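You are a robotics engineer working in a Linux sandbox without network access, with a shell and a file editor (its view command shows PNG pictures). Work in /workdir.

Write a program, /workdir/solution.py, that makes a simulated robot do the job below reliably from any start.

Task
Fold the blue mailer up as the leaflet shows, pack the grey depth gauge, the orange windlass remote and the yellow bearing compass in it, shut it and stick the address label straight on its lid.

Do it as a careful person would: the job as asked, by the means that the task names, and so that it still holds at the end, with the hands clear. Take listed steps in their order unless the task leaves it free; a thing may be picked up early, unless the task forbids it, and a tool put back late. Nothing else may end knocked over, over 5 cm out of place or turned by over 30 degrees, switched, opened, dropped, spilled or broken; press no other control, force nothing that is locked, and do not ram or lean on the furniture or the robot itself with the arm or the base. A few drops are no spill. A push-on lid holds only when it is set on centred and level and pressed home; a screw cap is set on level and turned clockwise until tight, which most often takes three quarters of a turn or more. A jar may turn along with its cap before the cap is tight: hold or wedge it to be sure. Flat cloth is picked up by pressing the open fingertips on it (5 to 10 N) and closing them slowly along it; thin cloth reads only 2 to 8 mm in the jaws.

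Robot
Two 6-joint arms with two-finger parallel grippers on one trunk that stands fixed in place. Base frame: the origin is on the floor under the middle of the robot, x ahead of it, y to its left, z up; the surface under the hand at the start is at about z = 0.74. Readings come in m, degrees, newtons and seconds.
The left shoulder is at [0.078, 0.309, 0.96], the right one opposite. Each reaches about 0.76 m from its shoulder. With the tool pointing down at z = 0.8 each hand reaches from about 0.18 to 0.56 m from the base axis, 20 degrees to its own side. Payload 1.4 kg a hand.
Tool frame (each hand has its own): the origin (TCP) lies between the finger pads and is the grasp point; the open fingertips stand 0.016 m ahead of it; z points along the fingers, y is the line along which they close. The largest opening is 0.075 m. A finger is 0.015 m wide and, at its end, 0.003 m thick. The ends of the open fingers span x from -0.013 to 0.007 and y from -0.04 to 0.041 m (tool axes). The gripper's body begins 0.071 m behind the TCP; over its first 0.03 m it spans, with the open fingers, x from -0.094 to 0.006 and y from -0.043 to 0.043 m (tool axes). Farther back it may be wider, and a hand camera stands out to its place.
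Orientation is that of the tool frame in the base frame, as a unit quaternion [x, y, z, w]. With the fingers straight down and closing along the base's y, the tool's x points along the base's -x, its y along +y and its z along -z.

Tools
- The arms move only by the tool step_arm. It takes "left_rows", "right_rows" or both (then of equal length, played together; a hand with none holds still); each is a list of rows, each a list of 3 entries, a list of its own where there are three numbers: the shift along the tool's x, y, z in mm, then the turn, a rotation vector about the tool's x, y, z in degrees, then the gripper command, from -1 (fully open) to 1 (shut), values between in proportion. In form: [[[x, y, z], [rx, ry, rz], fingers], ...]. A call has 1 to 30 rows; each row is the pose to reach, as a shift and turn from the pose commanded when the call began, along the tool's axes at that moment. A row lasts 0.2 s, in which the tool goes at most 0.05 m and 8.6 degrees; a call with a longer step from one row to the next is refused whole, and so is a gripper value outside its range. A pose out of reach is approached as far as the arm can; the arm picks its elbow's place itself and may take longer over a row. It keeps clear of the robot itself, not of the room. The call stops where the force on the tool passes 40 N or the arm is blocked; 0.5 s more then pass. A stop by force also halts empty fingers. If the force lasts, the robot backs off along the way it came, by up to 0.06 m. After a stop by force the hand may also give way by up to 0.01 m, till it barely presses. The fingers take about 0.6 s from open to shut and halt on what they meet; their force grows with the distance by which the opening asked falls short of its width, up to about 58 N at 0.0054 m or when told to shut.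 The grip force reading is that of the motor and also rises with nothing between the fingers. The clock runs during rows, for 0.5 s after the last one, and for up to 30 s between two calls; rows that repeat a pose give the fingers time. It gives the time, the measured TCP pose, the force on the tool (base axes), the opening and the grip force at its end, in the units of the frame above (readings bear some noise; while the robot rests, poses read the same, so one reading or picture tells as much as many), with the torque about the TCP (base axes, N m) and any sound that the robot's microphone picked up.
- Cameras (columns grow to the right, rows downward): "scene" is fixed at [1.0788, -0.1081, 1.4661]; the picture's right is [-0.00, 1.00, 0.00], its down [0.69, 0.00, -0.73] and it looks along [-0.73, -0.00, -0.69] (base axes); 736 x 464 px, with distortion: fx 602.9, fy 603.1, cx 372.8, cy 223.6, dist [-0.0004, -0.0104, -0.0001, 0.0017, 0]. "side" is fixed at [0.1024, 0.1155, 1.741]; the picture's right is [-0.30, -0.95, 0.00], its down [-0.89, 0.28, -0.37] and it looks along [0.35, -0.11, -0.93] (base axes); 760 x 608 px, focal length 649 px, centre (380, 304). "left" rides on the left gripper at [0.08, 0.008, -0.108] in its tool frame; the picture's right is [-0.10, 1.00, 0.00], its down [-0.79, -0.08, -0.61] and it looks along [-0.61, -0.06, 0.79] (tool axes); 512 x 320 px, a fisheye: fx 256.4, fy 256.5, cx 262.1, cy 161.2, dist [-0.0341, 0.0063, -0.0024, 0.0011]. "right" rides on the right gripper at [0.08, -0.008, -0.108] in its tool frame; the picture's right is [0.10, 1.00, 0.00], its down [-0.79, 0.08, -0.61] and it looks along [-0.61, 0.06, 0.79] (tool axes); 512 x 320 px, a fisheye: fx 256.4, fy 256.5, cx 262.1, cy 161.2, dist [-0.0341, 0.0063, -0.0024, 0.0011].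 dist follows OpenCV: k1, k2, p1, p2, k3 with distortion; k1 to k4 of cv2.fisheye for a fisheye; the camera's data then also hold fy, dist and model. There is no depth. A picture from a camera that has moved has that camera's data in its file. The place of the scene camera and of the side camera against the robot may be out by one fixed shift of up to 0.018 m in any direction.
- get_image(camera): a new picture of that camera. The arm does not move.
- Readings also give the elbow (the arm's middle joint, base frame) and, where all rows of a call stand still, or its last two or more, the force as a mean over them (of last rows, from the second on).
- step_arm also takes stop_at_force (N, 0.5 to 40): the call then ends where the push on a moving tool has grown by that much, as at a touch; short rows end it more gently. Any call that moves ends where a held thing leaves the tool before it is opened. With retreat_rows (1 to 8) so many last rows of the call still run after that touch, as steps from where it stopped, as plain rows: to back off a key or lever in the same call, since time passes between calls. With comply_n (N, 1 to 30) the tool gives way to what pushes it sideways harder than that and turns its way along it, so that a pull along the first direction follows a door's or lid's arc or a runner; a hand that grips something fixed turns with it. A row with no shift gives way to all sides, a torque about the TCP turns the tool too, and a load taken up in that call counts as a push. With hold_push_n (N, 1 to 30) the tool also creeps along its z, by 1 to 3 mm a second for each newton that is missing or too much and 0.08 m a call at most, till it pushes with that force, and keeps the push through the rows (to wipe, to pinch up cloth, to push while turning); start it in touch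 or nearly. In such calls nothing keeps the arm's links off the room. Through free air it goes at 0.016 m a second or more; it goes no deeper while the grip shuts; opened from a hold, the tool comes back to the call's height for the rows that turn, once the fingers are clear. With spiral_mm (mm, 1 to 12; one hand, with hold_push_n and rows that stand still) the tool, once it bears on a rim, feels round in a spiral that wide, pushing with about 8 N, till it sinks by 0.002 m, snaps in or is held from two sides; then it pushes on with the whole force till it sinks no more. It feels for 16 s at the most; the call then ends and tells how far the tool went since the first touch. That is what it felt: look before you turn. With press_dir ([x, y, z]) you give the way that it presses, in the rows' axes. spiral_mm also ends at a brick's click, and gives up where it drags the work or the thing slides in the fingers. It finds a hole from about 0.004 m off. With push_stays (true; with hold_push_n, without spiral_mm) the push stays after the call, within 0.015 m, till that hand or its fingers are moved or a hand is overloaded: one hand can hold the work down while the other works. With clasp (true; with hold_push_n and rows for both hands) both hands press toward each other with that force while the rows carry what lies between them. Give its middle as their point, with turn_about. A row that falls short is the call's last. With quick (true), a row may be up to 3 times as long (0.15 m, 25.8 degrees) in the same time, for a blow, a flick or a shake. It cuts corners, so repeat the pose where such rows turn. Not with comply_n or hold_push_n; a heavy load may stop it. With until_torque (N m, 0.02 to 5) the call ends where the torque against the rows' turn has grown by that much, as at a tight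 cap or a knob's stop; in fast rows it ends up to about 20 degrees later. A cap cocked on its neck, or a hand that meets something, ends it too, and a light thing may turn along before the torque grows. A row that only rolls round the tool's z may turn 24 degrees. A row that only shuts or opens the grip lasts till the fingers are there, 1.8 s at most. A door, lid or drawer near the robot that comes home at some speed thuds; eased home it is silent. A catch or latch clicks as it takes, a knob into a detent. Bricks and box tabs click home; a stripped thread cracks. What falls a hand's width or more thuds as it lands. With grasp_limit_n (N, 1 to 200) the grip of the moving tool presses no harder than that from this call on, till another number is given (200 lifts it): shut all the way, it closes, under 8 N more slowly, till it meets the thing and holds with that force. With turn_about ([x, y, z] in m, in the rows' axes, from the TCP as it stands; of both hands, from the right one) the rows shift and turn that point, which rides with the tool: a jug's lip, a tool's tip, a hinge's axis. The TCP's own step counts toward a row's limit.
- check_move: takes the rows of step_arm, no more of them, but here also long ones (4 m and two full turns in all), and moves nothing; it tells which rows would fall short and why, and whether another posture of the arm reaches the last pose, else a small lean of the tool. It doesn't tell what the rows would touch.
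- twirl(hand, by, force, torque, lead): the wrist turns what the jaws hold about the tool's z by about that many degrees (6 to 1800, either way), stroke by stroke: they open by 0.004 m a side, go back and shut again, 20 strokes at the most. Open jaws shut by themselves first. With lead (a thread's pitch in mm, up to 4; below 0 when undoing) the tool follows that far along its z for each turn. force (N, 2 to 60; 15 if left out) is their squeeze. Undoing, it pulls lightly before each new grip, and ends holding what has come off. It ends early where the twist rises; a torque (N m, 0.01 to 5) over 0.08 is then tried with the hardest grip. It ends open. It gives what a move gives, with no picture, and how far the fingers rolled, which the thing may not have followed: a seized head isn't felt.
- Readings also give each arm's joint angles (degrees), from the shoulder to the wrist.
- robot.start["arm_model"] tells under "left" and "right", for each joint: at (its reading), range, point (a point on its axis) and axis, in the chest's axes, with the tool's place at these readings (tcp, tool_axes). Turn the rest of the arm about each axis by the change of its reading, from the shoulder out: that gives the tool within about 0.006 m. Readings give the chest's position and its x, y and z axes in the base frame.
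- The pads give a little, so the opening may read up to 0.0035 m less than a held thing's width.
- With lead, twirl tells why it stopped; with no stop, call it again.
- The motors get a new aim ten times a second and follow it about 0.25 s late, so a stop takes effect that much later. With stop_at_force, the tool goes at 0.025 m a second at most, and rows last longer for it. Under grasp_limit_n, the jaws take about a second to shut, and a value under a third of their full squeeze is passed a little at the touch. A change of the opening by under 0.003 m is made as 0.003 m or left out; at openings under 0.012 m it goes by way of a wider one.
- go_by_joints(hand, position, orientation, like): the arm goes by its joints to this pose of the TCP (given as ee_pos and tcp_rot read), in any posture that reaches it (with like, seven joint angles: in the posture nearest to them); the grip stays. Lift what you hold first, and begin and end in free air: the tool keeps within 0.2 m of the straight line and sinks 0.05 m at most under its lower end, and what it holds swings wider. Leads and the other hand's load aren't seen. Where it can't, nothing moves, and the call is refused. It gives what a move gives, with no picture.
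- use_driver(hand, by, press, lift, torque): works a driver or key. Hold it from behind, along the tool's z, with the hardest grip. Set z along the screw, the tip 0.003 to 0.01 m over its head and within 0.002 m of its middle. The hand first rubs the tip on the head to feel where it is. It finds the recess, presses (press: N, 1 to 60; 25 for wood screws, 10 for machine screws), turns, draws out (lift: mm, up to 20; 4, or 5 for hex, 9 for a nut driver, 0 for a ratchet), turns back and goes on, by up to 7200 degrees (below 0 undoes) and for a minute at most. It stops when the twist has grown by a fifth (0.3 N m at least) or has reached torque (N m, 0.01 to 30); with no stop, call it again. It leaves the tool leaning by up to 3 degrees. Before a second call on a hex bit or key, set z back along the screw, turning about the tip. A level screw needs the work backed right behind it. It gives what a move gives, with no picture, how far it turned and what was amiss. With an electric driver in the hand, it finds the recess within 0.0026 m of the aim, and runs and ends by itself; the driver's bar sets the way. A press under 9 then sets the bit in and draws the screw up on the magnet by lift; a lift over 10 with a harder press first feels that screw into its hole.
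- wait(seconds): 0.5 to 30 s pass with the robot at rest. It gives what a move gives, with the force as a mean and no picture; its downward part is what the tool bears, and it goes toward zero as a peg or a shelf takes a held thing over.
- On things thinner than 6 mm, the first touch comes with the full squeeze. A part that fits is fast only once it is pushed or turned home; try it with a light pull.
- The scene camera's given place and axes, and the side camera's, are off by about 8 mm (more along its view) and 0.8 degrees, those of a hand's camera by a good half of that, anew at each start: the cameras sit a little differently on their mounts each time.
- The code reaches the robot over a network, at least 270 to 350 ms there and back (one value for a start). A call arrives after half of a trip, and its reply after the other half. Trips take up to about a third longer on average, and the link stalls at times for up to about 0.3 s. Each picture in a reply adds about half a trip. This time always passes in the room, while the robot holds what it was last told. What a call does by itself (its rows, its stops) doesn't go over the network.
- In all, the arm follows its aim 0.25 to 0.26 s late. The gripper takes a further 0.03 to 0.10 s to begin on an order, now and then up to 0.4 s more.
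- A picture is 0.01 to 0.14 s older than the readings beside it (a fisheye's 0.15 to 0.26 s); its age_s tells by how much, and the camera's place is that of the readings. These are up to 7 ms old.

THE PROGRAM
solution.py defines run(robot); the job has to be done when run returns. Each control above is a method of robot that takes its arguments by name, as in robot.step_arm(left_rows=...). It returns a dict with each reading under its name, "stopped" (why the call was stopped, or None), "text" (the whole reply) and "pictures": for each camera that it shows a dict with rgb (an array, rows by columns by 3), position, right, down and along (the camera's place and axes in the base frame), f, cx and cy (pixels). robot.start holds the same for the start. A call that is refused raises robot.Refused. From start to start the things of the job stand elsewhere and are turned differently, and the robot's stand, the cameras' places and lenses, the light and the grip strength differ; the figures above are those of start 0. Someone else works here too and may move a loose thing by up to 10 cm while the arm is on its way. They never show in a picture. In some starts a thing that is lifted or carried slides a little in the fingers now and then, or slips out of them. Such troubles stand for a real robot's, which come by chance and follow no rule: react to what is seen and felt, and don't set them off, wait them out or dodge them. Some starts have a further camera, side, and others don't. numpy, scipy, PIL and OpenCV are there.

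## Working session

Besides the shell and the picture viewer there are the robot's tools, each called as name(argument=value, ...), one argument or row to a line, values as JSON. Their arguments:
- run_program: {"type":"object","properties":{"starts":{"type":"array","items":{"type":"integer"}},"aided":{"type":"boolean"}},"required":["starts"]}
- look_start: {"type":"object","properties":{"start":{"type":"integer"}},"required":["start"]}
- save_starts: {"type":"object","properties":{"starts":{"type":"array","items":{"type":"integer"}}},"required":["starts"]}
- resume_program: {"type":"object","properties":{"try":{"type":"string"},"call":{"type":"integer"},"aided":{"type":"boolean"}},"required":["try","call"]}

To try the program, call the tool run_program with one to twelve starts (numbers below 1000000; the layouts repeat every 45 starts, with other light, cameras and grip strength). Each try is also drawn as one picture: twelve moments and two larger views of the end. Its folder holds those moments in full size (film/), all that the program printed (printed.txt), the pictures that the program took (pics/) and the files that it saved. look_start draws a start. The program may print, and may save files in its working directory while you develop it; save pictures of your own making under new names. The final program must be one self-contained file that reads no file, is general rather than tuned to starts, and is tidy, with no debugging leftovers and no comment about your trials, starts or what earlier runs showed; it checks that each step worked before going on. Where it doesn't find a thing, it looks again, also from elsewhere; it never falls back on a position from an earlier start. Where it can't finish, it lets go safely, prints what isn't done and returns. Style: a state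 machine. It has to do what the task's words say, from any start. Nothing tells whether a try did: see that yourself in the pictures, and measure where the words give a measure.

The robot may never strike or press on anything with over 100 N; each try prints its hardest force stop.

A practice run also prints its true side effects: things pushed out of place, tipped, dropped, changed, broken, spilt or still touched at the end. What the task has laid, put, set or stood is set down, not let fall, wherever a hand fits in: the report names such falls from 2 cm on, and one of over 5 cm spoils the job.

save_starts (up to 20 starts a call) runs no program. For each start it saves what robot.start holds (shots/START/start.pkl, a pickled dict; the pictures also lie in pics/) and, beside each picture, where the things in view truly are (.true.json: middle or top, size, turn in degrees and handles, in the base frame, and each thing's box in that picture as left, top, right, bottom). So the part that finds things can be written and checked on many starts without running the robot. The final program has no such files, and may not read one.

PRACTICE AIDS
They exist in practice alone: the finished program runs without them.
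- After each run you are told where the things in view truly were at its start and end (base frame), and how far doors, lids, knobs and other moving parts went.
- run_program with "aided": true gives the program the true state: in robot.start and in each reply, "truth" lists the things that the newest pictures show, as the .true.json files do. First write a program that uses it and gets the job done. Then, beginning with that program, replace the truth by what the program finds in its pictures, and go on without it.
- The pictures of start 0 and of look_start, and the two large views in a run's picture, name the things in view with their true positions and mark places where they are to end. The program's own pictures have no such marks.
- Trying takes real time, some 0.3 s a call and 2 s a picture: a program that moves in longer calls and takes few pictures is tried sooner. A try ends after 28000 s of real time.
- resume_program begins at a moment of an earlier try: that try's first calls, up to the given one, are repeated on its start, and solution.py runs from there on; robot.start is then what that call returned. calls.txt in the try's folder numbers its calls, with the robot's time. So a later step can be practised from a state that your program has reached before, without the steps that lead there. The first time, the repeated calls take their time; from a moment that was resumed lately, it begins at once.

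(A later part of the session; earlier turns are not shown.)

```bash
cd /workdir && ls dev && wc -l dev/p*.py dev/x_*.py
```

```text
e11.py
e12.py
e13.py
e14.py
e15.py
e16.py
e17.py
e18.py
e19.py
e20.py
e21.py
e22.py
e23.py
last.py
lay.py
lib.py
mk.sh
mont.py
old
p10_base.py
p15_body.py
p20_model.py
p25_view.py
p30_fit.py
p40_arm.py
p42_room.py
p45_eyes.py
p50_work.py
p55_flap.py
pr.sh
t1.py
t2.py
t3.py
t4.py
t5.py
t_cal.py
util.py
x_dev.py
x_do.py
zoom.py
  180 dev/p10_base.py
   57 dev/p15_body.py
   68 dev/p20_model.py
   69 dev/p25_view.py
  169 dev/p30_fit.py
  186 dev/p40_arm.py
  119 dev/p42_room.py
  138 dev/p45_eyes.py
  160 dev/p50_work.py
  218 dev/p55_flap.py
   67 dev/x_dev.py
   89 dev/x_do.py
 1520 total
```

```bash
cd /workdir/dev && cat p10_base.py p15_body.py p20_model.py
```

```text
import math
import re

import cv2
import numpy as np
from scipy.optimize import least_squares
from scipy.spatial.transform import Rotation


# ---------------------------------------------------------------- rigid motions
# Most of these also take stacks of vectors, angles or frames.

X, Y, Z = np.eye(3)


def vector(*parts):
    return np.stack(np.broadcast_arrays(*parts), -1).astype(float)


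def scaled(v, factor):
    return v * np.asarray(factor, float)[..., None]


def size(v):
    return np.sqrt((np.asarray(v, float) ** 2).sum(-1))


def unit(v):
    return scaled(v, 1 / np.maximum(size(v), 1e-12))


def cross(a, b):
    a, b = np.asarray(a, float), np.asarray(b, float)
    return a[..., [1, 2, 0]] * b[..., [2, 0, 1]] - a[..., [2, 0, 1]] * b[..., [1, 2, 0]]


def turn(axis, degrees):
    """Rotation matrix about an axis."""
    skew = cross(np.eye(3), unit(axis)[..., None, :])
    angle = np.radians(degrees)[..., None, None]
    return np.eye(3) + np.sin(angle) * skew + (1 - np.cos(angle)) * (skew @ skew)


def frame(rotation=np.eye(3), position=(0, 0, 0)):
    m = np.zeros(np.broadcast_shapes(np.shape(rotation)[:-2], np.shape(position)[:-1]) + (4, 4))
    m[..., :3, :3], m[..., :3, 3], m[..., 3, 3] = rotation, position, 1
    return m


def shift(x, y, z):
    return frame(position=vector(x, y, z))


def turned(m, v):
    """The vector v, turned as the frame or rotation m is."""
    return (m[..., :3, :3] @ np.asarray(v, float)[..., None])[..., 0]


def carry(m, points):
    """The points, moved by the frame m."""
    return turned(m, points) + m[..., :3, 3]


def inverse(m):
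    back = np.swapaxes(m[..., :3, :3], -1, -2)
    return frame(back, -turned(back, m[..., :3, 3]))


def hinge(point, axis, degrees):
    """A turn about the line through a point."""
    r = turn(axis, degrees)
    return frame(r, point - turned(r, point))


def rotvec(rotation):
    return Rotation.from_matrix(rotation).as_rotvec()


def small_motion(six):
    """Frame from a shift and a rotation vector."""
    return frame(turn(six[3:6], np.degrees(size(six[3:6]))), six[:3])


def apart(a, b):
    """Distance (m) and angle (degrees) between two frames."""
    cosine = ((a[..., :3, :3] * b[..., :3, :3]).sum((-1, -2)) - 1) / 2
    return size(a[..., :3, 3] - b[..., :3, 3]), np.degrees(np.arccos(np.clip(cosine, -1, 1)))


def twist(point, axis):
    """Unit turn about a line as (shift of the origin, rotation vector)."""
    return np.concatenate(np.broadcast_arrays(cross(point, axis), axis), -1)


def free_twists(point, metres, degrees):
    """Six twists, one a column: shifts along and turns about the base's axes."""
    shifts = np.eye(3, 6) * np.broadcast_to(metres, 3)[:, None]
    return np.vstack([shifts, scaled(twist(point, np.eye(3)), np.radians(degrees))]).T


def twisted(m, six):
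    """The frame m after a small twist."""
    return frame(small_motion(six)[:3, :3] @ m[:3, :3], m[:3, 3] + six[:3] + cross(six[3:], m[:3, 3]))


# ---------------------------------------------------------------- the arms

SIDE = {'left': 1, 'right': -1}
OTHER = {'left': 'right', 'right': 'left'}
UPPER_ARM, FOREARM, WRIST = 0.264, (0.245, 0.06), 0.074
TOOL = frame([[0, 0, 1], [0, 1, 0], [-1, 0, 0]], (0.1663, 0, -0.044))
LINKS = np.array([(0, 0, 0), (0.02, 0, 0), (0, 0, UPPER_ARM), (FOREARM[0], 0, FOREARM[1]), (WRIST, 0, 0), (0, 0, 0)])
JOINT_AXES = np.array([Z, Y, Y, Y, Z, X])
JOINT_LOW = np.array([-148, -88, -88, -88, -88, -118.0])
JOINT_HIGH = np.array([148, 118, 85, 88, 88, 118.0])
OPEN, TIP = 0.075, 0.0158


class Linkage:
    """The joints and links of one arm; stand is how far its shoulder is off its nominal place."""

    def __init__(self, hand, stand=np.eye(4)):
        self.shoulder = shift(0.06, 0.3 * SIDE[hand], 0.96) @ stand

    def frames(self, q):
        """Frames after each joint, and last that of the tool."""
        joints, frames = frame(turn(JOINT_AXES, q), LINKS), [self.shoulder]
        for k in range(6):
            frames.append(frames[-1] @ joints[..., k, :, :])
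        return np.stack(frames[1:] + [frames[-1] @ TOOL], -3)

    def tool(self, q):
        return self.frames(q)[..., 6, :, :]

    def solve(self, tool):
        """Joint angles for a tool pose, and how many degrees the arm keeps from being stretched out."""
        wrist = inverse(self.shoulder) @ tool @ inverse(TOOL)
        dx, dy, dz = np.moveaxis(wrist[..., :3, 3], -1, 0)
        yaw = np.arctan2(dy, dx)
        r = turn(Z, -np.degrees(yaw)) @ wrist[..., :3, :3]
        sway = np.arcsin(np.clip(r[..., 1, 0], -1, 1))
        pitch = (np.arctan2(-r[..., 2, 0], r[..., 0, 0]) + math.pi / 2) % (2 * math.pi) - math.pi / 2
        roll = np.arctan2(-r[..., 1, 2], r[..., 1, 1])
        out, up = np.hypot(dx, dy) - 0.02 - WRIST * np.cos(pitch), dz + WRIST * np.sin(pitch)
        forearm, span = math.hypot(*FOREARM), np.hypot(out, up)
        reach = UPPER_ARM + forearm
        d = np.clip(span, 0.05, reach - 1e-6)
        lift = np.arccos((UPPER_ARM ** 2 + d * d - forearm ** 2) / (2 * UPPER_ARM * d))
        bend = np.arccos((UPPER_ARM ** 2 + forearm ** 2 - d * d) / (2 * UPPER_ARM * forearm))
        shoulder = np.arctan2(out, up) - lift
        elbow = math.pi / 2 - bend + math.atan2(FOREARM[1], FOREARM[0])
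        return np.degrees(vector(yaw, shoulder, elbow, pitch - shoulder - elbow, sway, roll)), (reach - span) * 600


def joint_twists(frames):
    """[joint, twist] for the frames of a linkage."""
    return twist(frames[..., :6, :3, 3], turned(frames[..., :6, :, :], JOINT_AXES))


def joint_torques(frames, point, force):
    twists = joint_twists(frames)
    return (twists[..., :3] * force[..., None, :] + twists[..., 3:] * cross(point, force)[..., None, :]).sum(-1)


def joint_margin(q):
    return np.minimum(q - JOINT_LOW, JOINT_HIGH - q).min(-1)


def pose_of(hand, reading):
    return frame(Rotation.from_quat(reading[hand + '_tcp_rot']).as_matrix(), reading[hand + '_ee_pos'])


def leaning(yaw, about_x=0, about_y=0):
    """The tool's orientation: fingers down, turned about the vertical, then leant about its own x and y."""
    return turn(Z, yaw) @ np.diag([-1.0, 1, -1]) @ turn(X, about_x) @ turn(Y, about_y)


def tool_at(rotation, point, tool_point=(0, 0, TIP)):
    """The tool pose that puts a point of the tool at a place."""
    return frame(rotation, point - turned(rotation, tool_point))


# ---------------------------------------------------------------- the robot's shape, as balls (x, y, z, radius)

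def row_of_balls(a, b, radius, count):
    return [(*p, radius) for p in np.linspace(a, b, count)]


def finger_balls():
    """One finger in the tool frame, its inner face at y = 0."""
    balls = []
    for z, half in ((0.014, 0.002), (0.009, 0.0022), (0.002, 0.0026), (-0.007, 0.0032), (-0.018, 0.0045),
                    (-0.03, 0.007), (-0.044, 0.01), (-0.058, 0.012)):
        heel = -0.006 - (0.016 - z) if z > -0.04 else -0.075 if z > -0.05 else -0.094
        balls += row_of_balls((0.007 - half, half, z), (heel + 1.4 * half, half, z), half,
                              2 + int((0.007 - heel) / 0.022))
    return np.array(balls)


FINGER = finger_balls()
PALM = np.array(
    [(x, y, -0.083, 0.014) for x in (-0.082, -0.056, -0.032, -0.006) for y in (-0.031, 0, 0.031)]
    + row_of_balls((-0.044, 0, -0.105), (-0.044, 0, -0.175), 0.032, 4)
    + [(-0.083, 0, -0.102, 0.018), (0.088, 0, -0.117, 0.022)]
    + row_of_balls((0, 0, -0.125), (0.06, 0, -0.118), 0.01, 4))
SHUT_HAND = np.vstack([FINGER, FINGER * (1, -1, 1, 1), PALM])
JAW = np.r_[np.ones(len(FINGER)), -np.ones(len(FINGER)), np.zeros(len(PALM))]
ARM = ((1, np.array(row_of_balls((0, 0, 0), (0, 0, UPPER_ARM), 0.045, 6))),
       (2, np.array(row_of_balls((0.04, 0, 0.055), (0.21, 0, 0.06), 0.042, 5) + [(0.245, 0, 0.06, 0.048)])),
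       (3, np.array([(0.074, 0, 0.06, 0.04), (0.035, 0, 0.05, 0.036)])))
HAND = len(SHUT_HAND)
BASE = np.array([(0.0325, 0, 0.84), (0.1325, 0.43, 0.025)])


def moved_balls(m, balls):
    centres = balls[..., :3] @ np.swapaxes(m[..., :3, :3], -1, -2) + m[..., None, :3, 3]
    return np.concatenate([centres, np.broadcast_to(balls[..., 3:], centres.shape[:-1] + (1,))], -1)


def arm_balls(frames, opening):
    """The hand and the arm in the base frame; the fingers come first."""
    hand = SHUT_HAND + scaled(JAW, opening)[..., None] * (0, 0.5, 0, 0)
    return np.concatenate([moved_balls(frames[..., 6, :, :], hand)]
                          + [moved_balls(frames[..., k, :, :], balls) for k, balls in ARM], -2)


def ball_gap(a, b):
    """The least gap between two sets of balls."""
    a, b = a.astype(np.float32), np.swapaxes(b, -1, -2).astype(np.float32)
    squares = (a[..., :3] ** 2).sum(-1, keepdims=True) - 2 * a[..., :3] @ b[..., :3, :]
    squares += (b[..., :3, :] ** 2).sum(-2, keepdims=True)
    return ((np.sqrt(abs(squares)) - b[..., 3:, :]).min(-1) - a[..., 3]).min(-1)


def box_gaps(balls, middle, half):
    outside = abs(balls[..., :3] - middle) - half
    return size(np.maximum(outside, 0)) + np.minimum(outside.max(-1), 0) - balls[..., 3]


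# ---------------------------------------------------------------- the mailer
# Its own frame lies on the table under the middle of the floor panel: u (x) points to the
# back wall, v (y) to the left. Outlines are in mm, for the flat blank.

TABLE = 0.74
CARD = 0.003


def mirrored(half):
    return list(half) + [(u, -v) for u, v in reversed(half)]


def mailer_panels():
    """name: (parent, point on the crease, crease axis, outline)"""
    tuck = [(248.4, 87.5), (286, 87.5), (294.4, 85.8), (301.6, 81), (306.3, 74), (308, 65.5)]
    panels = {
        'floor': (None, (0, 0), Z, mirrored([(-61.5, 103.3), (61.5, 103.3)])),
        'front': ('floor', (-61.5, 0), Y, mirrored([(-128.3, 100), (-61.5, 100)])),
        'back': ('floor', (61.5, 0), -Y, mirrored([(61.5, 100), (128.5, 100)])),
        'lid': ('back', (128.5, 0), -Y, mirrored([(128.5, 92), (248.4, 92)])),
        'tuck': ('lid', (248.4, 0), -Y, mirrored(tuck)),
    }
    ear = [(65, 100), (65, 155), (67.5, 157.5), (111, 157.5), (124, 133), (126.3, 100)]
    wing = [(130, 92), (133.5, 105), (144, 121), (161, 136.5), (182, 150.5), (221, 150.5), (241, 92)]
    for name, s in SIDE.items():
        for part, parent, crease, outline in (
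                ('front ear', 'front', 100, [(-u, v) for u, v in ear]),
                ('back ear', 'back', 100, ear),
                ('outer', 'floor', 103.3, [(-63, 103.3), (-63, 170.3), (63, 170.3), (63, 103.3)]),
                ('top', name + ' outer', 170.3, [(-59, 170.3), (-59, 177.1), (59, 177.1), (59, 170.3)]),
                ('inner', name + ' top', 177.1, [(-58.5, 177.1), (-56.5, 242.5), (56.5, 242.5), (58.5, 177.1)]),
                ('wing', 'lid', 92, wing)):
            panels[name + ' ' + part] = (parent, (0, s * crease), s * X, [(u, s * v) for u, v in outline])
    result = {}
    for name, (parent, point, axis, outline) in panels.items():
        outline = np.array(outline, float) / 1000
        if cv2.contourArea(outline.astype(np.float32), oriented=True) < 0:
            outline = outline[::-1]
        result[name] = (parent, np.array([point[0] / 1000, point[1] / 1000, CARD / 2]), axis, outline)
    return result


PANELS = mailer_panels()
NAMES = list(PANELS)
CREASE_POINTS, CREASE_AXES = (np.array([panel[k] for panel in PANELS.values()]) for k in (1, 2))


class Mailer:
    """Where the mailer lies and how far each crease is folded, in degrees."""

    def __init__(self, place, folds=()):
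        self.place = place
        self.folds = {name: 0.0 for name in NAMES[1:]} | dict(folds)

    def folded(self, folds):
        return Mailer(self.place, self.folds | folds)

    def frames(self):
        """For each panel the frame that takes it from the flat blank to where it is."""
        frames = [self.place]
        for name, own in zip(NAMES[1:], hinge(CREASE_POINTS[1:], CREASE_AXES[1:], list(self.folds.values()))):
            frames.append(frames[NAMES.index(PANELS[name][0])] @ own)
        return np.array(frames)

    def panel(self, name):
        return self.frames()[NAMES.index(name)]
```

```bash
cd /workdir/dev && cat p25_view.py p30_fit.py p40_arm.py
```

```text
# ---------------------------------------------------------------- pictures

class View:
    """A picture, its lens and the place of its camera."""

    def __init__(self, picture):
        self.rgb = np.asarray(picture['rgb'])
        self.size = np.array(self.rgb.shape[1::-1])
        self.focal = np.array([picture['f'], picture.get('fy') or picture['f']], float)
        self.centre = np.array([picture['cx'], picture['cy']], float)
        self.fisheye = picture.get('model') == 'fisheye'
        self.dist = np.zeros(5) if picture.get('dist') is None else np.array(picture['dist'], float)
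        u, _, vt = np.linalg.svd(np.array([picture['right'], picture['down'], picture['along']], float).T)
        self.pose = frame(u @ vt, picture['position'])
        self.slack = np.zeros((6, 0))
        self.robot = np.zeros((0, 4))
        self.mask = np.zeros(self.rgb.shape[:2], np.uint8)
        self.smooth = cv2.GaussianBlur(self.rgb.astype(np.float32), (0, 0), 0.7)
        red, green, blue = np.moveaxis(self.smooth, 2, 0)
        self.blueness = (blue - red) / (blue + red + 20)
        self.light = np.log(red + green + blue + 30)

    @property
    def eye(self):
        return self.pose[:3, 3]

    def lens(self, local):
        """Pixels of points that are given in the camera's own frame."""
        x, y, z = np.moveaxis(local, -1, 0)
        k = self.dist
        if self.fisheye:
            r = np.hypot(x, y) + 1e-12
            t = np.minimum(np.arctan2(r, z), 1.6)
            s = t * (1 + t ** 2 * (k[0] + t ** 2 * (k[1] + t ** 2 * (k[2] + t ** 2 * k[3])))) / r
            x, y = x * s, y * s
        else:
            x, y = x / np.maximum(z, 0.01), y / np.maximum(z, 0.01)
            r2 = np.minimum(x * x + y * y, 1.0)
            s = 1 + r2 * (k[0] + r2 * (k[1] + r2 * k[4]))
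            x, y = (x * s + 2 * k[2] * x * y + k[3] * (r2 + 2 * x * x),
                    y * s + 2 * k[3] * x * y + k[2] * (r2 + 2 * y * y))
        return np.stack([x, y], -1) * self.focal + self.centre

    def project(self, points):
        return self.lens((np.asarray(points, float) - self.eye) @ self.pose[:3, :3])

    def shows(self, pixels, margin=3):
        inside = ((pixels > margin) & (pixels < self.size - 1 - margin)).all(-1)
        x, y = np.moveaxis(np.clip(pixels, 0, self.size - 1).round().astype(int), -1, 0)
        return inside & (self.mask[y, x] == 0)

    def sample(self, image, pixels):
        pixels = pixels.astype(np.float32)
        return cv2.remap(image, pixels[..., 0], pixels[..., 1], cv2.INTER_LINEAR, borderMode=cv2.BORDER_REPLICATE)

    def hidden(self, points):
        """Whether the robot's arms or base stand between the camera and these points."""
        rays = points - self.eye
        length = np.linalg.norm(rays, axis=1)
        rays = rays / length[:, None]
        balls = self.robot[:, :3] - self.eye
        along = rays @ balls.T
        miss = (balls ** 2).sum(1) - along ** 2
        blocked = ((miss < self.robot[:, 3] ** 2) & (along > 0) & (along < length[:, None])).any(1)
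        ends = (np.array([BASE[0] - BASE[1], BASE[0] + BASE[1]]) - self.eye)[:, None] / (rays + 1e-12)
        enter, leave = ends.min(0).max(1), ends.max(0).min(1)
        return blocked | ((enter < leave) & (enter > 0) & (enter < length))


# ---------------------------------------------------------------- the mailer in pictures

def outline_samples(step=0.004):
    """Points on the panels' outlines: panel, place, outward normal, and whether the edge is a cut one."""
    polygons = [p[3].astype(np.float32) for p in PANELS.values()]
    rows = []
    for index, polygon in enumerate(polygons):
        for a, b in zip(polygon, np.roll(polygon, -1, 0)):
            length = float(np.linalg.norm(b - a))
            normal = np.array([b[1] - a[1], a[0] - b[0]]) / length
            count = max(1, int(length / step))
            for t in (np.arange(count) + 0.5) / count:
                u, v = a + t * (b - a)
                notch, tab = abs(v) < 0.012 and u < -0.12, abs(v) > 0.24 and 0.02 < abs(u) < 0.045
                beside = tuple(float(c) for c in (u, v) + normal * 0.0005)
                cut = all(cv2.pointPolygonTest(p, beside, False) < 0 for p in polygons)
                far = tuple(float(c) for c in (u, v) + normal * 0.005)
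                slit = cut and any(cv2.pointPolygonTest(p, far, False) >= 0 for p in polygons)
                if not notch and not tab:
                    rows.append((index, u, v, *normal, cut, slit))
    rows = np.array(rows)
    return rows[:, 0].astype(int), rows[:, 1:3], rows[:, 3:5], rows[:, 5] > 0, rows[:, 6] > 0


def carried_by():
    """[i, j]: whether panel i moves when the crease of panel j is folded."""
    table = np.zeros((len(NAMES), len(NAMES)), bool)
    for i, name in enumerate(NAMES):
        while name is not None:
            table[i, NAMES.index(name)] = True
            name = PANELS[name][0]
    return table


def outline_bounds():
    """For each panel the half planes (nx, ny, offset) that bound it."""
    bounds = np.zeros((len(NAMES), max(len(p[3]) for p in PANELS.values()), 3))
    for index, (_, _, _, outline) in enumerate(PANELS.values()):
        hull = cv2.convexHull(outline.astype(np.float32))[:, 0].astype(float)
        for k, (a, b) in enumerate(zip(hull, np.roll(hull, -1, 0))):
            normal = unit((b[1] - a[1], a[0] - b[0]))
            bounds[index, k] = *normal, normal @ a
    return bounds


SAMPLE_PANEL, SAMPLE_PLACE, SAMPLE_NORMAL, SAMPLE_CUT, SAMPLE_SLIT = outline_samples()
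CARRIED, BOUNDS = carried_by(), outline_bounds()


def first_hits(frames, eye, points):
    """Where the rays through these points first meet a panel: the share of the way (inf for none), the panel."""
    rotation, origin = frames[:, :3, :3], frames[:, :3, 3]
    start = np.einsum('pi,pij->pj', eye - origin, rotation)
    rays = (points - eye) @ rotation
    with np.errstate(divide='ignore', invalid='ignore'):
        share = (CARD / 2 - start[:, None, 2]) / rays[..., 2]
        place = start[:, None, :2] + share[..., None] * rays[..., :2]
        inside = (place @ BOUNDS[..., :2].transpose(0, 2, 1) <= BOUNDS[:, None, :, 2] + 1e-9).all(2)
    share = np.where(inside & (share > 0), share, np.inf)
    return share.min(0), share.argmin(0)


def visible_edges(view, frames):
    """Edge samples that the view should show: index, place, outward direction, and whether card lies behind."""
    m = frames[SAMPLE_PANEL]
    middle = np.einsum('nij,nj->ni', m[:, :3, :2], SAMPLE_PLACE) + m[:, :3, 2] * CARD / 2 + m[:, :3, 3]
    normal = np.einsum('nij,nj->ni', m[:, :3, :2], SAMPLE_NORMAL)
    face = m[:, :3, 2]
    distance = np.linalg.norm(middle - view.eye, axis=1)
    out = np.cross(np.cross(face, normal), middle - view.eye)
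    out *= (np.sign((out * normal).sum(1) + 1e-12) / np.linalg.norm(out, axis=1))[:, None]
    corner = middle + face * (np.sign((face * out).sum(1)) * CARD / 2)[:, None]
    pixel = (distance / view.focal[0])[:, None]
    beyond, other = first_hits(frames, view.eye, corner + out * 3.5 * pixel)
    before = first_hits(frames, view.eye, middle - normal * 0.001)[0]
    clear = 1 - 0.004 / distance
    backed = np.isfinite(beyond)
    slit = SAMPLE_SLIT & ~backed & np.isfinite(first_hits(frames, view.eye, middle + normal * 0.005)[0])
    askew = abs((frames[other, :3, 2] * face).sum(1)) < 0.85
    keep = (~slit & (before > clear) & (beyond > clear) & view.shows(view.project(corner), 5)
            & (~backed | (SAMPLE_CUT & askew & (beyond > 1 + 0.006 / distance))))
    index = np.flatnonzero(keep)
    index = index[~view.hidden(corner[index])]
    return index, corner[index], out[index], backed[index]


def find_edges(view, pixels, normals, reach, backed):
    """For each line across an edge: how far out the picture shows the edge (nan where it does not)."""
    spacing = np.maximum(reach / 16, 0.4)[:, None]
    steps = np.arange(-24, 25) * spacing
    lines = pixels[:, None] + steps[..., None] * normals[:, None]
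    blue, light = view.sample(view.blueness, lines), view.sample(view.light, lines)
    steps, inner, outer = steps[:, 7:-7], blue[:, :-14], blue[:, 14:]
    fall = (blue[:, 5:-9] - blue[:, 9:-5]) * ((inner > 0.12) & (outer < 0.6 * inner - 0.08))
    shade = abs(light[:, 5:-9] - light[:, 9:-5]) * ((inner > 0.12) & (outer > 0.12))
    strength = np.where(backed[:, None], shade, fall) * (abs(steps) <= reach[:, None] + spacing)
    strength *= view.shows(lines[:, 7:-7])
    best = np.clip((strength * (1 - 0.4 * (steps / reach[:, None]) ** 2)).argmax(1), 1, steps.shape[1] - 2)
    rows = np.arange(len(best))
    a, b, c = strength[rows, best - 1], strength[rows, best], strength[rows, best + 1]
    offset = steps[rows, best] + spacing[:, 0] * np.clip(0.5 * (a - c) / (a - 2 * b + c - 1e-9), -1, 1)
    return np.where((b > 0.06) & (b >= a) & (b >= c), offset, np.nan)


class Fit:
    """Moves the mailer, its folds and the cameras, each within its doubt, till the edges match the pictures."""

    def __init__(self, mailer, views, place_doubt, fold_doubt, rounds=9):
        self.start, self.views, self.place_doubt = mailer, views, place_doubt
        self.fold_doubt = np.array([fold_doubt.get(name, 0.0) for name in NAMES[1:]])
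        self.start_poses = [view.pose for view in views]
        self.bounds = np.cumsum([0, place_doubt.shape[1], len(self.fold_doubt)] + [v.slack.shape[1] for v in views])
        self.x = np.zeros(self.bounds[-1])
        self.mailer = mailer
        for k in range(rounds):
            self.improve(3 * 0.6 ** k if k < rounds - 2 else 0)

    def part(self, k):
        return slice(self.bounds[k], self.bounds[k + 1])

    def measure(self, k, frames, width):
        """Rows of the linear problem for one view."""
        view = self.views[k]
        index, points, out, backed = visible_edges(view, frames)
        if not len(index):
            return np.zeros((0, len(self.x))), *np.zeros((4, 0))
        pixels = view.project(points)
        slope = np.stack([view.project(points + a * 1e-5) - pixels for a in (X, Y, Z)], 2) * 1e5
        along = np.einsum('nij,nj->ni', slope, np.cross(out, points - view.eye))
        normals = along[:, ::-1] * (1, -1) / np.linalg.norm(along, axis=1)[:, None]
        normals *= np.sign(np.einsum('ni,nij,nj->n', normals, slope, out))[:, None]
        pull = np.einsum('ni,nij->nj', normals, slope)
        lever = np.c_[pull, np.cross(points, pull)]
        creases = twist(carry(frames, CREASE_POINTS), turned(frames, CREASE_AXES))
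        rows = np.zeros((len(index), len(self.x)))
        rows[:, self.part(0)] = lever @ self.place_doubt
        rows[:, self.part(1)] = (lever @ creases.T * CARRIED[SAMPLE_PANEL[index]])[:, 1:] * np.radians(self.fold_doubt)
        rows[:, self.part(2 + k)] = -lever @ view.slack
        reach = np.clip(width * np.linalg.norm(rows, axis=1), 2.5, 45)
        noise = np.hypot(0.4, 0.0005 * np.linalg.norm(pull, axis=1)) * np.where(backed, 1.7, 1)
        return rows, find_edges(view, pixels, normals, reach, backed), np.maximum(noise, reach / 5), index, backed

    def improve(self, width):
        frames = self.mailer.frames()
        parts = [self.measure(k, frames, width) for k in range(len(self.views))]
        rows, offsets, noise, index, backed = (np.concatenate(column) for column in zip(*parts))
        found = np.isfinite(offsets)
        rows, offsets, noise = rows[found], offsets[found], noise[found]
        step = np.zeros(len(self.x))
        for scale in (3, 2, 1.5, 1.2, 1):
            weight = 0.25 / noise ** 2 / (1 + ((offsets - rows @ step) / (scale * noise)) ** 2)
            self.information = (rows.T * weight) @ rows
            step = np.linalg.solve(self.information + np.eye(len(step)), (rows.T * weight) @ offsets - self.x)
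        self.x += step
        self.spread = np.sqrt(np.diag(np.linalg.inv(self.information + np.eye(len(step)))))
        matched = np.zeros(len(found), bool)
        matched[found] = abs(offsets - rows @ step) < 2 * noise
        self.panel, self.matched, self.backed = SAMPLE_PANEL[index.astype(int)], matched, backed > 0
        folds = np.array(list(self.start.folds.values())) + self.x[self.part(1)] * self.fold_doubt
        self.mailer = Mailer(twisted(self.start.place, self.place_doubt @ self.x[self.part(0)]), zip(NAMES[1:], folds))
        for k, view in enumerate(self.views):
            view.pose = twisted(self.start_poses[k], view.slack @ self.x[self.part(2 + k)])

    @property
    def quality(self):
        """The share of the expected outline that the pictures show where it should be."""
        return self.matched[~self.backed].sum() / max(30, (~self.backed).sum())


# ---------------------------------------------------------------- moving the arms

STIFFNESS = np.radians([80, 80, 80, 10, 10, 10.0])
FRICTION = np.array([0.16, 0.38, 0.25, 0.24, 0.26, 0.22])
SLACK = np.array([0.15, 0.15, 0.2, 0.25, 0.2, 0.25])
SAG = np.array([0, 0.05, 0.08, 0.45, 0.28, 0])
LINK_MASSES = np.array([0, 1.2, 0.98, 0.47, 0.36, 0.6])
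LINK_CENTRES = np.array([(0, 0, 0), (0, 0, 0.13), (0.12, 0, 0.05), (0.06, 0, 0.05), (0.03, 0, 0), (0.08, 0, 0)])


class Setback(Exception):
    """A step did not go as it should."""


def gravity_torque(frames):
    borne = np.triu(np.ones((6, 6))) * LINK_MASSES
    centres = borne @ carry(frames[..., :6, :, :], LINK_CENTRES)
    twists = joint_twists(frames)
    return -9.81 * (twists[..., 2] * borne.sum(1) + (twists[..., 3:] * cross(centres, Z)).sum(-1))


class Step:
    """A true pose of the tool with its opening, and the force that the point `at` is to exert there.

    `card` is the mailer as it will then be, `touch` names the panels that the fingers may touch, and `told` is the
    opening asked for where it differs from the one expected.
    """

    def __init__(self, pose, opening, force=(0, 0, 0), at=None, card=None, touch=(), told=None, moment=(0, 0, 0)):
        self.pose, self.opening, self.force, self.moment = pose, opening, np.asarray(force, float), moment
        self.at = carry(pose, (0, 0, TIP)) if at is None else at
        self.card, self.touch, self.told = card, touch, opening if told is None else told

    def boosted(self, factor):
        return Step(self.pose, self.opening, self.force * factor, self.at, self.card, self.touch, self.told, self.moment)

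    def yielding(self, frames):
        """How far each joint's aim has to lie beyond its place for the force."""
        return (joint_torques(frames, self.at, self.force) + joint_twists(frames)[..., 3:] @ self.moment) / STIFFNESS


class Arm:
    """One arm: what it was last told, and how its readings relate to where it truly is."""

    def __init__(self, hand, reading):
        self.hand = hand
        self.nominal, self.true = Linkage(hand), Linkage(hand)
        self.read(reading)
        self.aim, self.grip = self.reading.copy(), self.opening
        self.errors = np.array([np.zeros(6), SAG])
        self.mount = np.eye(4)
        self.seen, self.trim, self.heading, self.load = np.zeros((4, 6))
        self.goal = self.reading.copy()

    def read(self, reading):
        self.reading = self.nominal.solve(pose_of(self.hand, reading))[0]
        self.opening = reading[self.hand + '_opening']
        self.squeeze = reading[self.hand + '_grasp_force']
        self.force = np.array(reading[self.hand + '_ft_force'])

    def error(self, q):
        """How far the joints truly are from these readings: by a fixed amount, and by the weight on each."""
        return self.errors[0] + self.errors[1] * gravity_torque(self.nominal.frames(q)) + self.seen

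    def joints_at(self, q):
        return q + self.error(q)

    def reading_at(self, joints):
        return joints - self.error(joints - self.errors[0])

    @property
    def joints(self):
        return self.joints_at(self.reading)

    @property
    def pose(self):
        return self.true.tool(self.joints)

    @property
    def meant(self):
        """The true pose that the arm was last sent to."""
        return self.true.tool(self.joints_at(self.goal))

    def row(self, goal, load, opening):
        """The aim that brings the joints to goal against their friction and a load."""
        self.heading = np.where(abs(goal - self.goal) > 0.02, np.sign(goal - self.goal), self.heading)
        self.goal, self.load = goal, load
        return np.clip(goal + load + self.trim + FRICTION * self.heading, JOINT_LOW + 0.3, JOINT_HIGH - 0.3), opening

    def resync(self):
        self.aim, self.goal = self.reading.copy(), self.reading.copy()
        self.heading, self.load = np.zeros((2, 6))


class Motion:
    """Plays steps on the robot and keeps both arms' state."""

    def __init__(self, robot):
        self.robot, self.reply = robot, robot.start
        self.arms = {hand: Arm(hand, robot.start) for hand in SIDE}

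    def take(self, reply):
        self.reply = reply
        for arm in self.arms.values():
            arm.read(reply)

    def wait(self, seconds):
        self.take(self.robot.wait(seconds=seconds))

    def rows_for(self, paths, speed, rate):
        """The rows for each hand, and for each row the number of the step that it leads to."""
        rows, numbers, shares = {hand: [] for hand in paths}, [], np.linspace(0, 1, 5)[:, None]
        for k in range(max(len(path) for path in paths.values())):
            legs, count = {}, 1
            for hand, path in paths.items():
                arm, step = self.arms[hand], path[min(k, len(path) - 1)]
                joints = arm.true.solve(step.pose)[0]
                goal, load = arm.reading_at(joints), step.yielding(arm.true.frames(joints))
                legs[hand] = (arm.goal, goal, arm.load, load, step.told)
                for extra, most, most_turn in ((0, speed, rate), (1, 0.035, 6.5)):
                    poses = arm.nominal.tool((arm.goal + extra * arm.load) * (1 - shares) + (goal + extra * load) * shares)
                    way, angle = 4 * np.max(apart(poses[:-1], poses[1:]), axis=1)
                    count = max(count, math.ceil(max(way / most, angle / most_turn) - 0.01))
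            for hand, (a, b, load_a, load_b, opening) in legs.items():
                for t in np.arange(1, count + 1) / count:
                    rows[hand].append(self.arms[hand].row(a + t * (b - a), load_a + t * (load_b - load_a), opening))
            numbers += [k] * count
        return rows, numbers

    def play(self, paths, speed=0.03, rate=6.5, slips=0, **options):
        """Goes through the steps of one or both hands.

        speed (m) and rate (degrees) are the most for one row; slips is how often a hold may be lost on the way.
        """
        rows, numbers = self.rows_for(paths, speed, rate)
        for k in range(0, len(numbers), 30):
            call = {}
            for hand, aims in rows.items():
                arm = self.arms[hand]
                back = inverse(arm.nominal.tool(arm.aim))
                moves = [(back @ arm.nominal.tool(q), opening) for q, opening in aims[k:k + 30]]
                call[hand + '_rows'] = [[(m[:3, 3] * 1000).tolist(), np.degrees(rotvec(m[:3, :3])).tolist(),
                                         float(np.clip(1 - 2 * opening / OPEN, -1, 1))] for m, opening in moves]
                arm.aim, arm.grip = aims[k:k + 30][-1]
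            self.take(self.robot.step_arm(**call, **options))
            short = 'out of reach' in self.reply['text']
            if self.reply['stopped'] or short:
                for hand in rows:
                    self.arms[hand].resync()
                slip = re.search(r'row (\d+).*left the tool', self.reply['stopped'] or '')
                if slip and slips:
                    rest = {hand: path[min(numbers[k + int(slip[1]) - 1], len(path) - 1):] for hand, path in paths.items()}
                    return self.play(rest, speed, rate, slips - 1, **options)
                raise Setback(self.reply['stopped'] or 'the arm fell short of a pose')

    def move(self, hand, steps, **options):
        self.play({hand: steps if isinstance(steps, list) else [steps]}, **options)

    def bear(self, hand, steps, boost=1.0, **options):
        """Goes through steps that push on something, with as much more or less force as it takes to keep up."""
        arm = self.arms[hand]
        for step in steps:
            self.move(hand, step.boosted(boost), **options)
            if size(step.force) > 0.5:
                torques = joint_torques(arm.true.frames(arm.joints), step.at, step.force)
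                lack = torques @ (arm.goal - arm.reading) / (torques @ (torques / STIFFNESS))
                boost = float(np.clip(boost + 0.5 * lack, 0.3, 2.2))
        return boost

    def settle(self, hands, within=0.0012):
        """In free air: takes up what the joints still lack of their goal."""
        for attempt in range(3):
            paths = {}
            for hand in hands:
                arm = self.arms[hand]
                pose, (way, angle) = arm.meant, apart(arm.pose, arm.meant)
                lack = arm.goal - arm.reading
                if way > within or angle > 0.6:
                    arm.trim = np.clip(arm.trim + 0.8 * lack, -2, 2)
                    arm.goal = np.where(abs(lack) > 0.08, arm.reading, arm.goal)
                    paths[hand] = [Step(pose, arm.grip)]
            if not paths:
                return
            self.play(paths)
```

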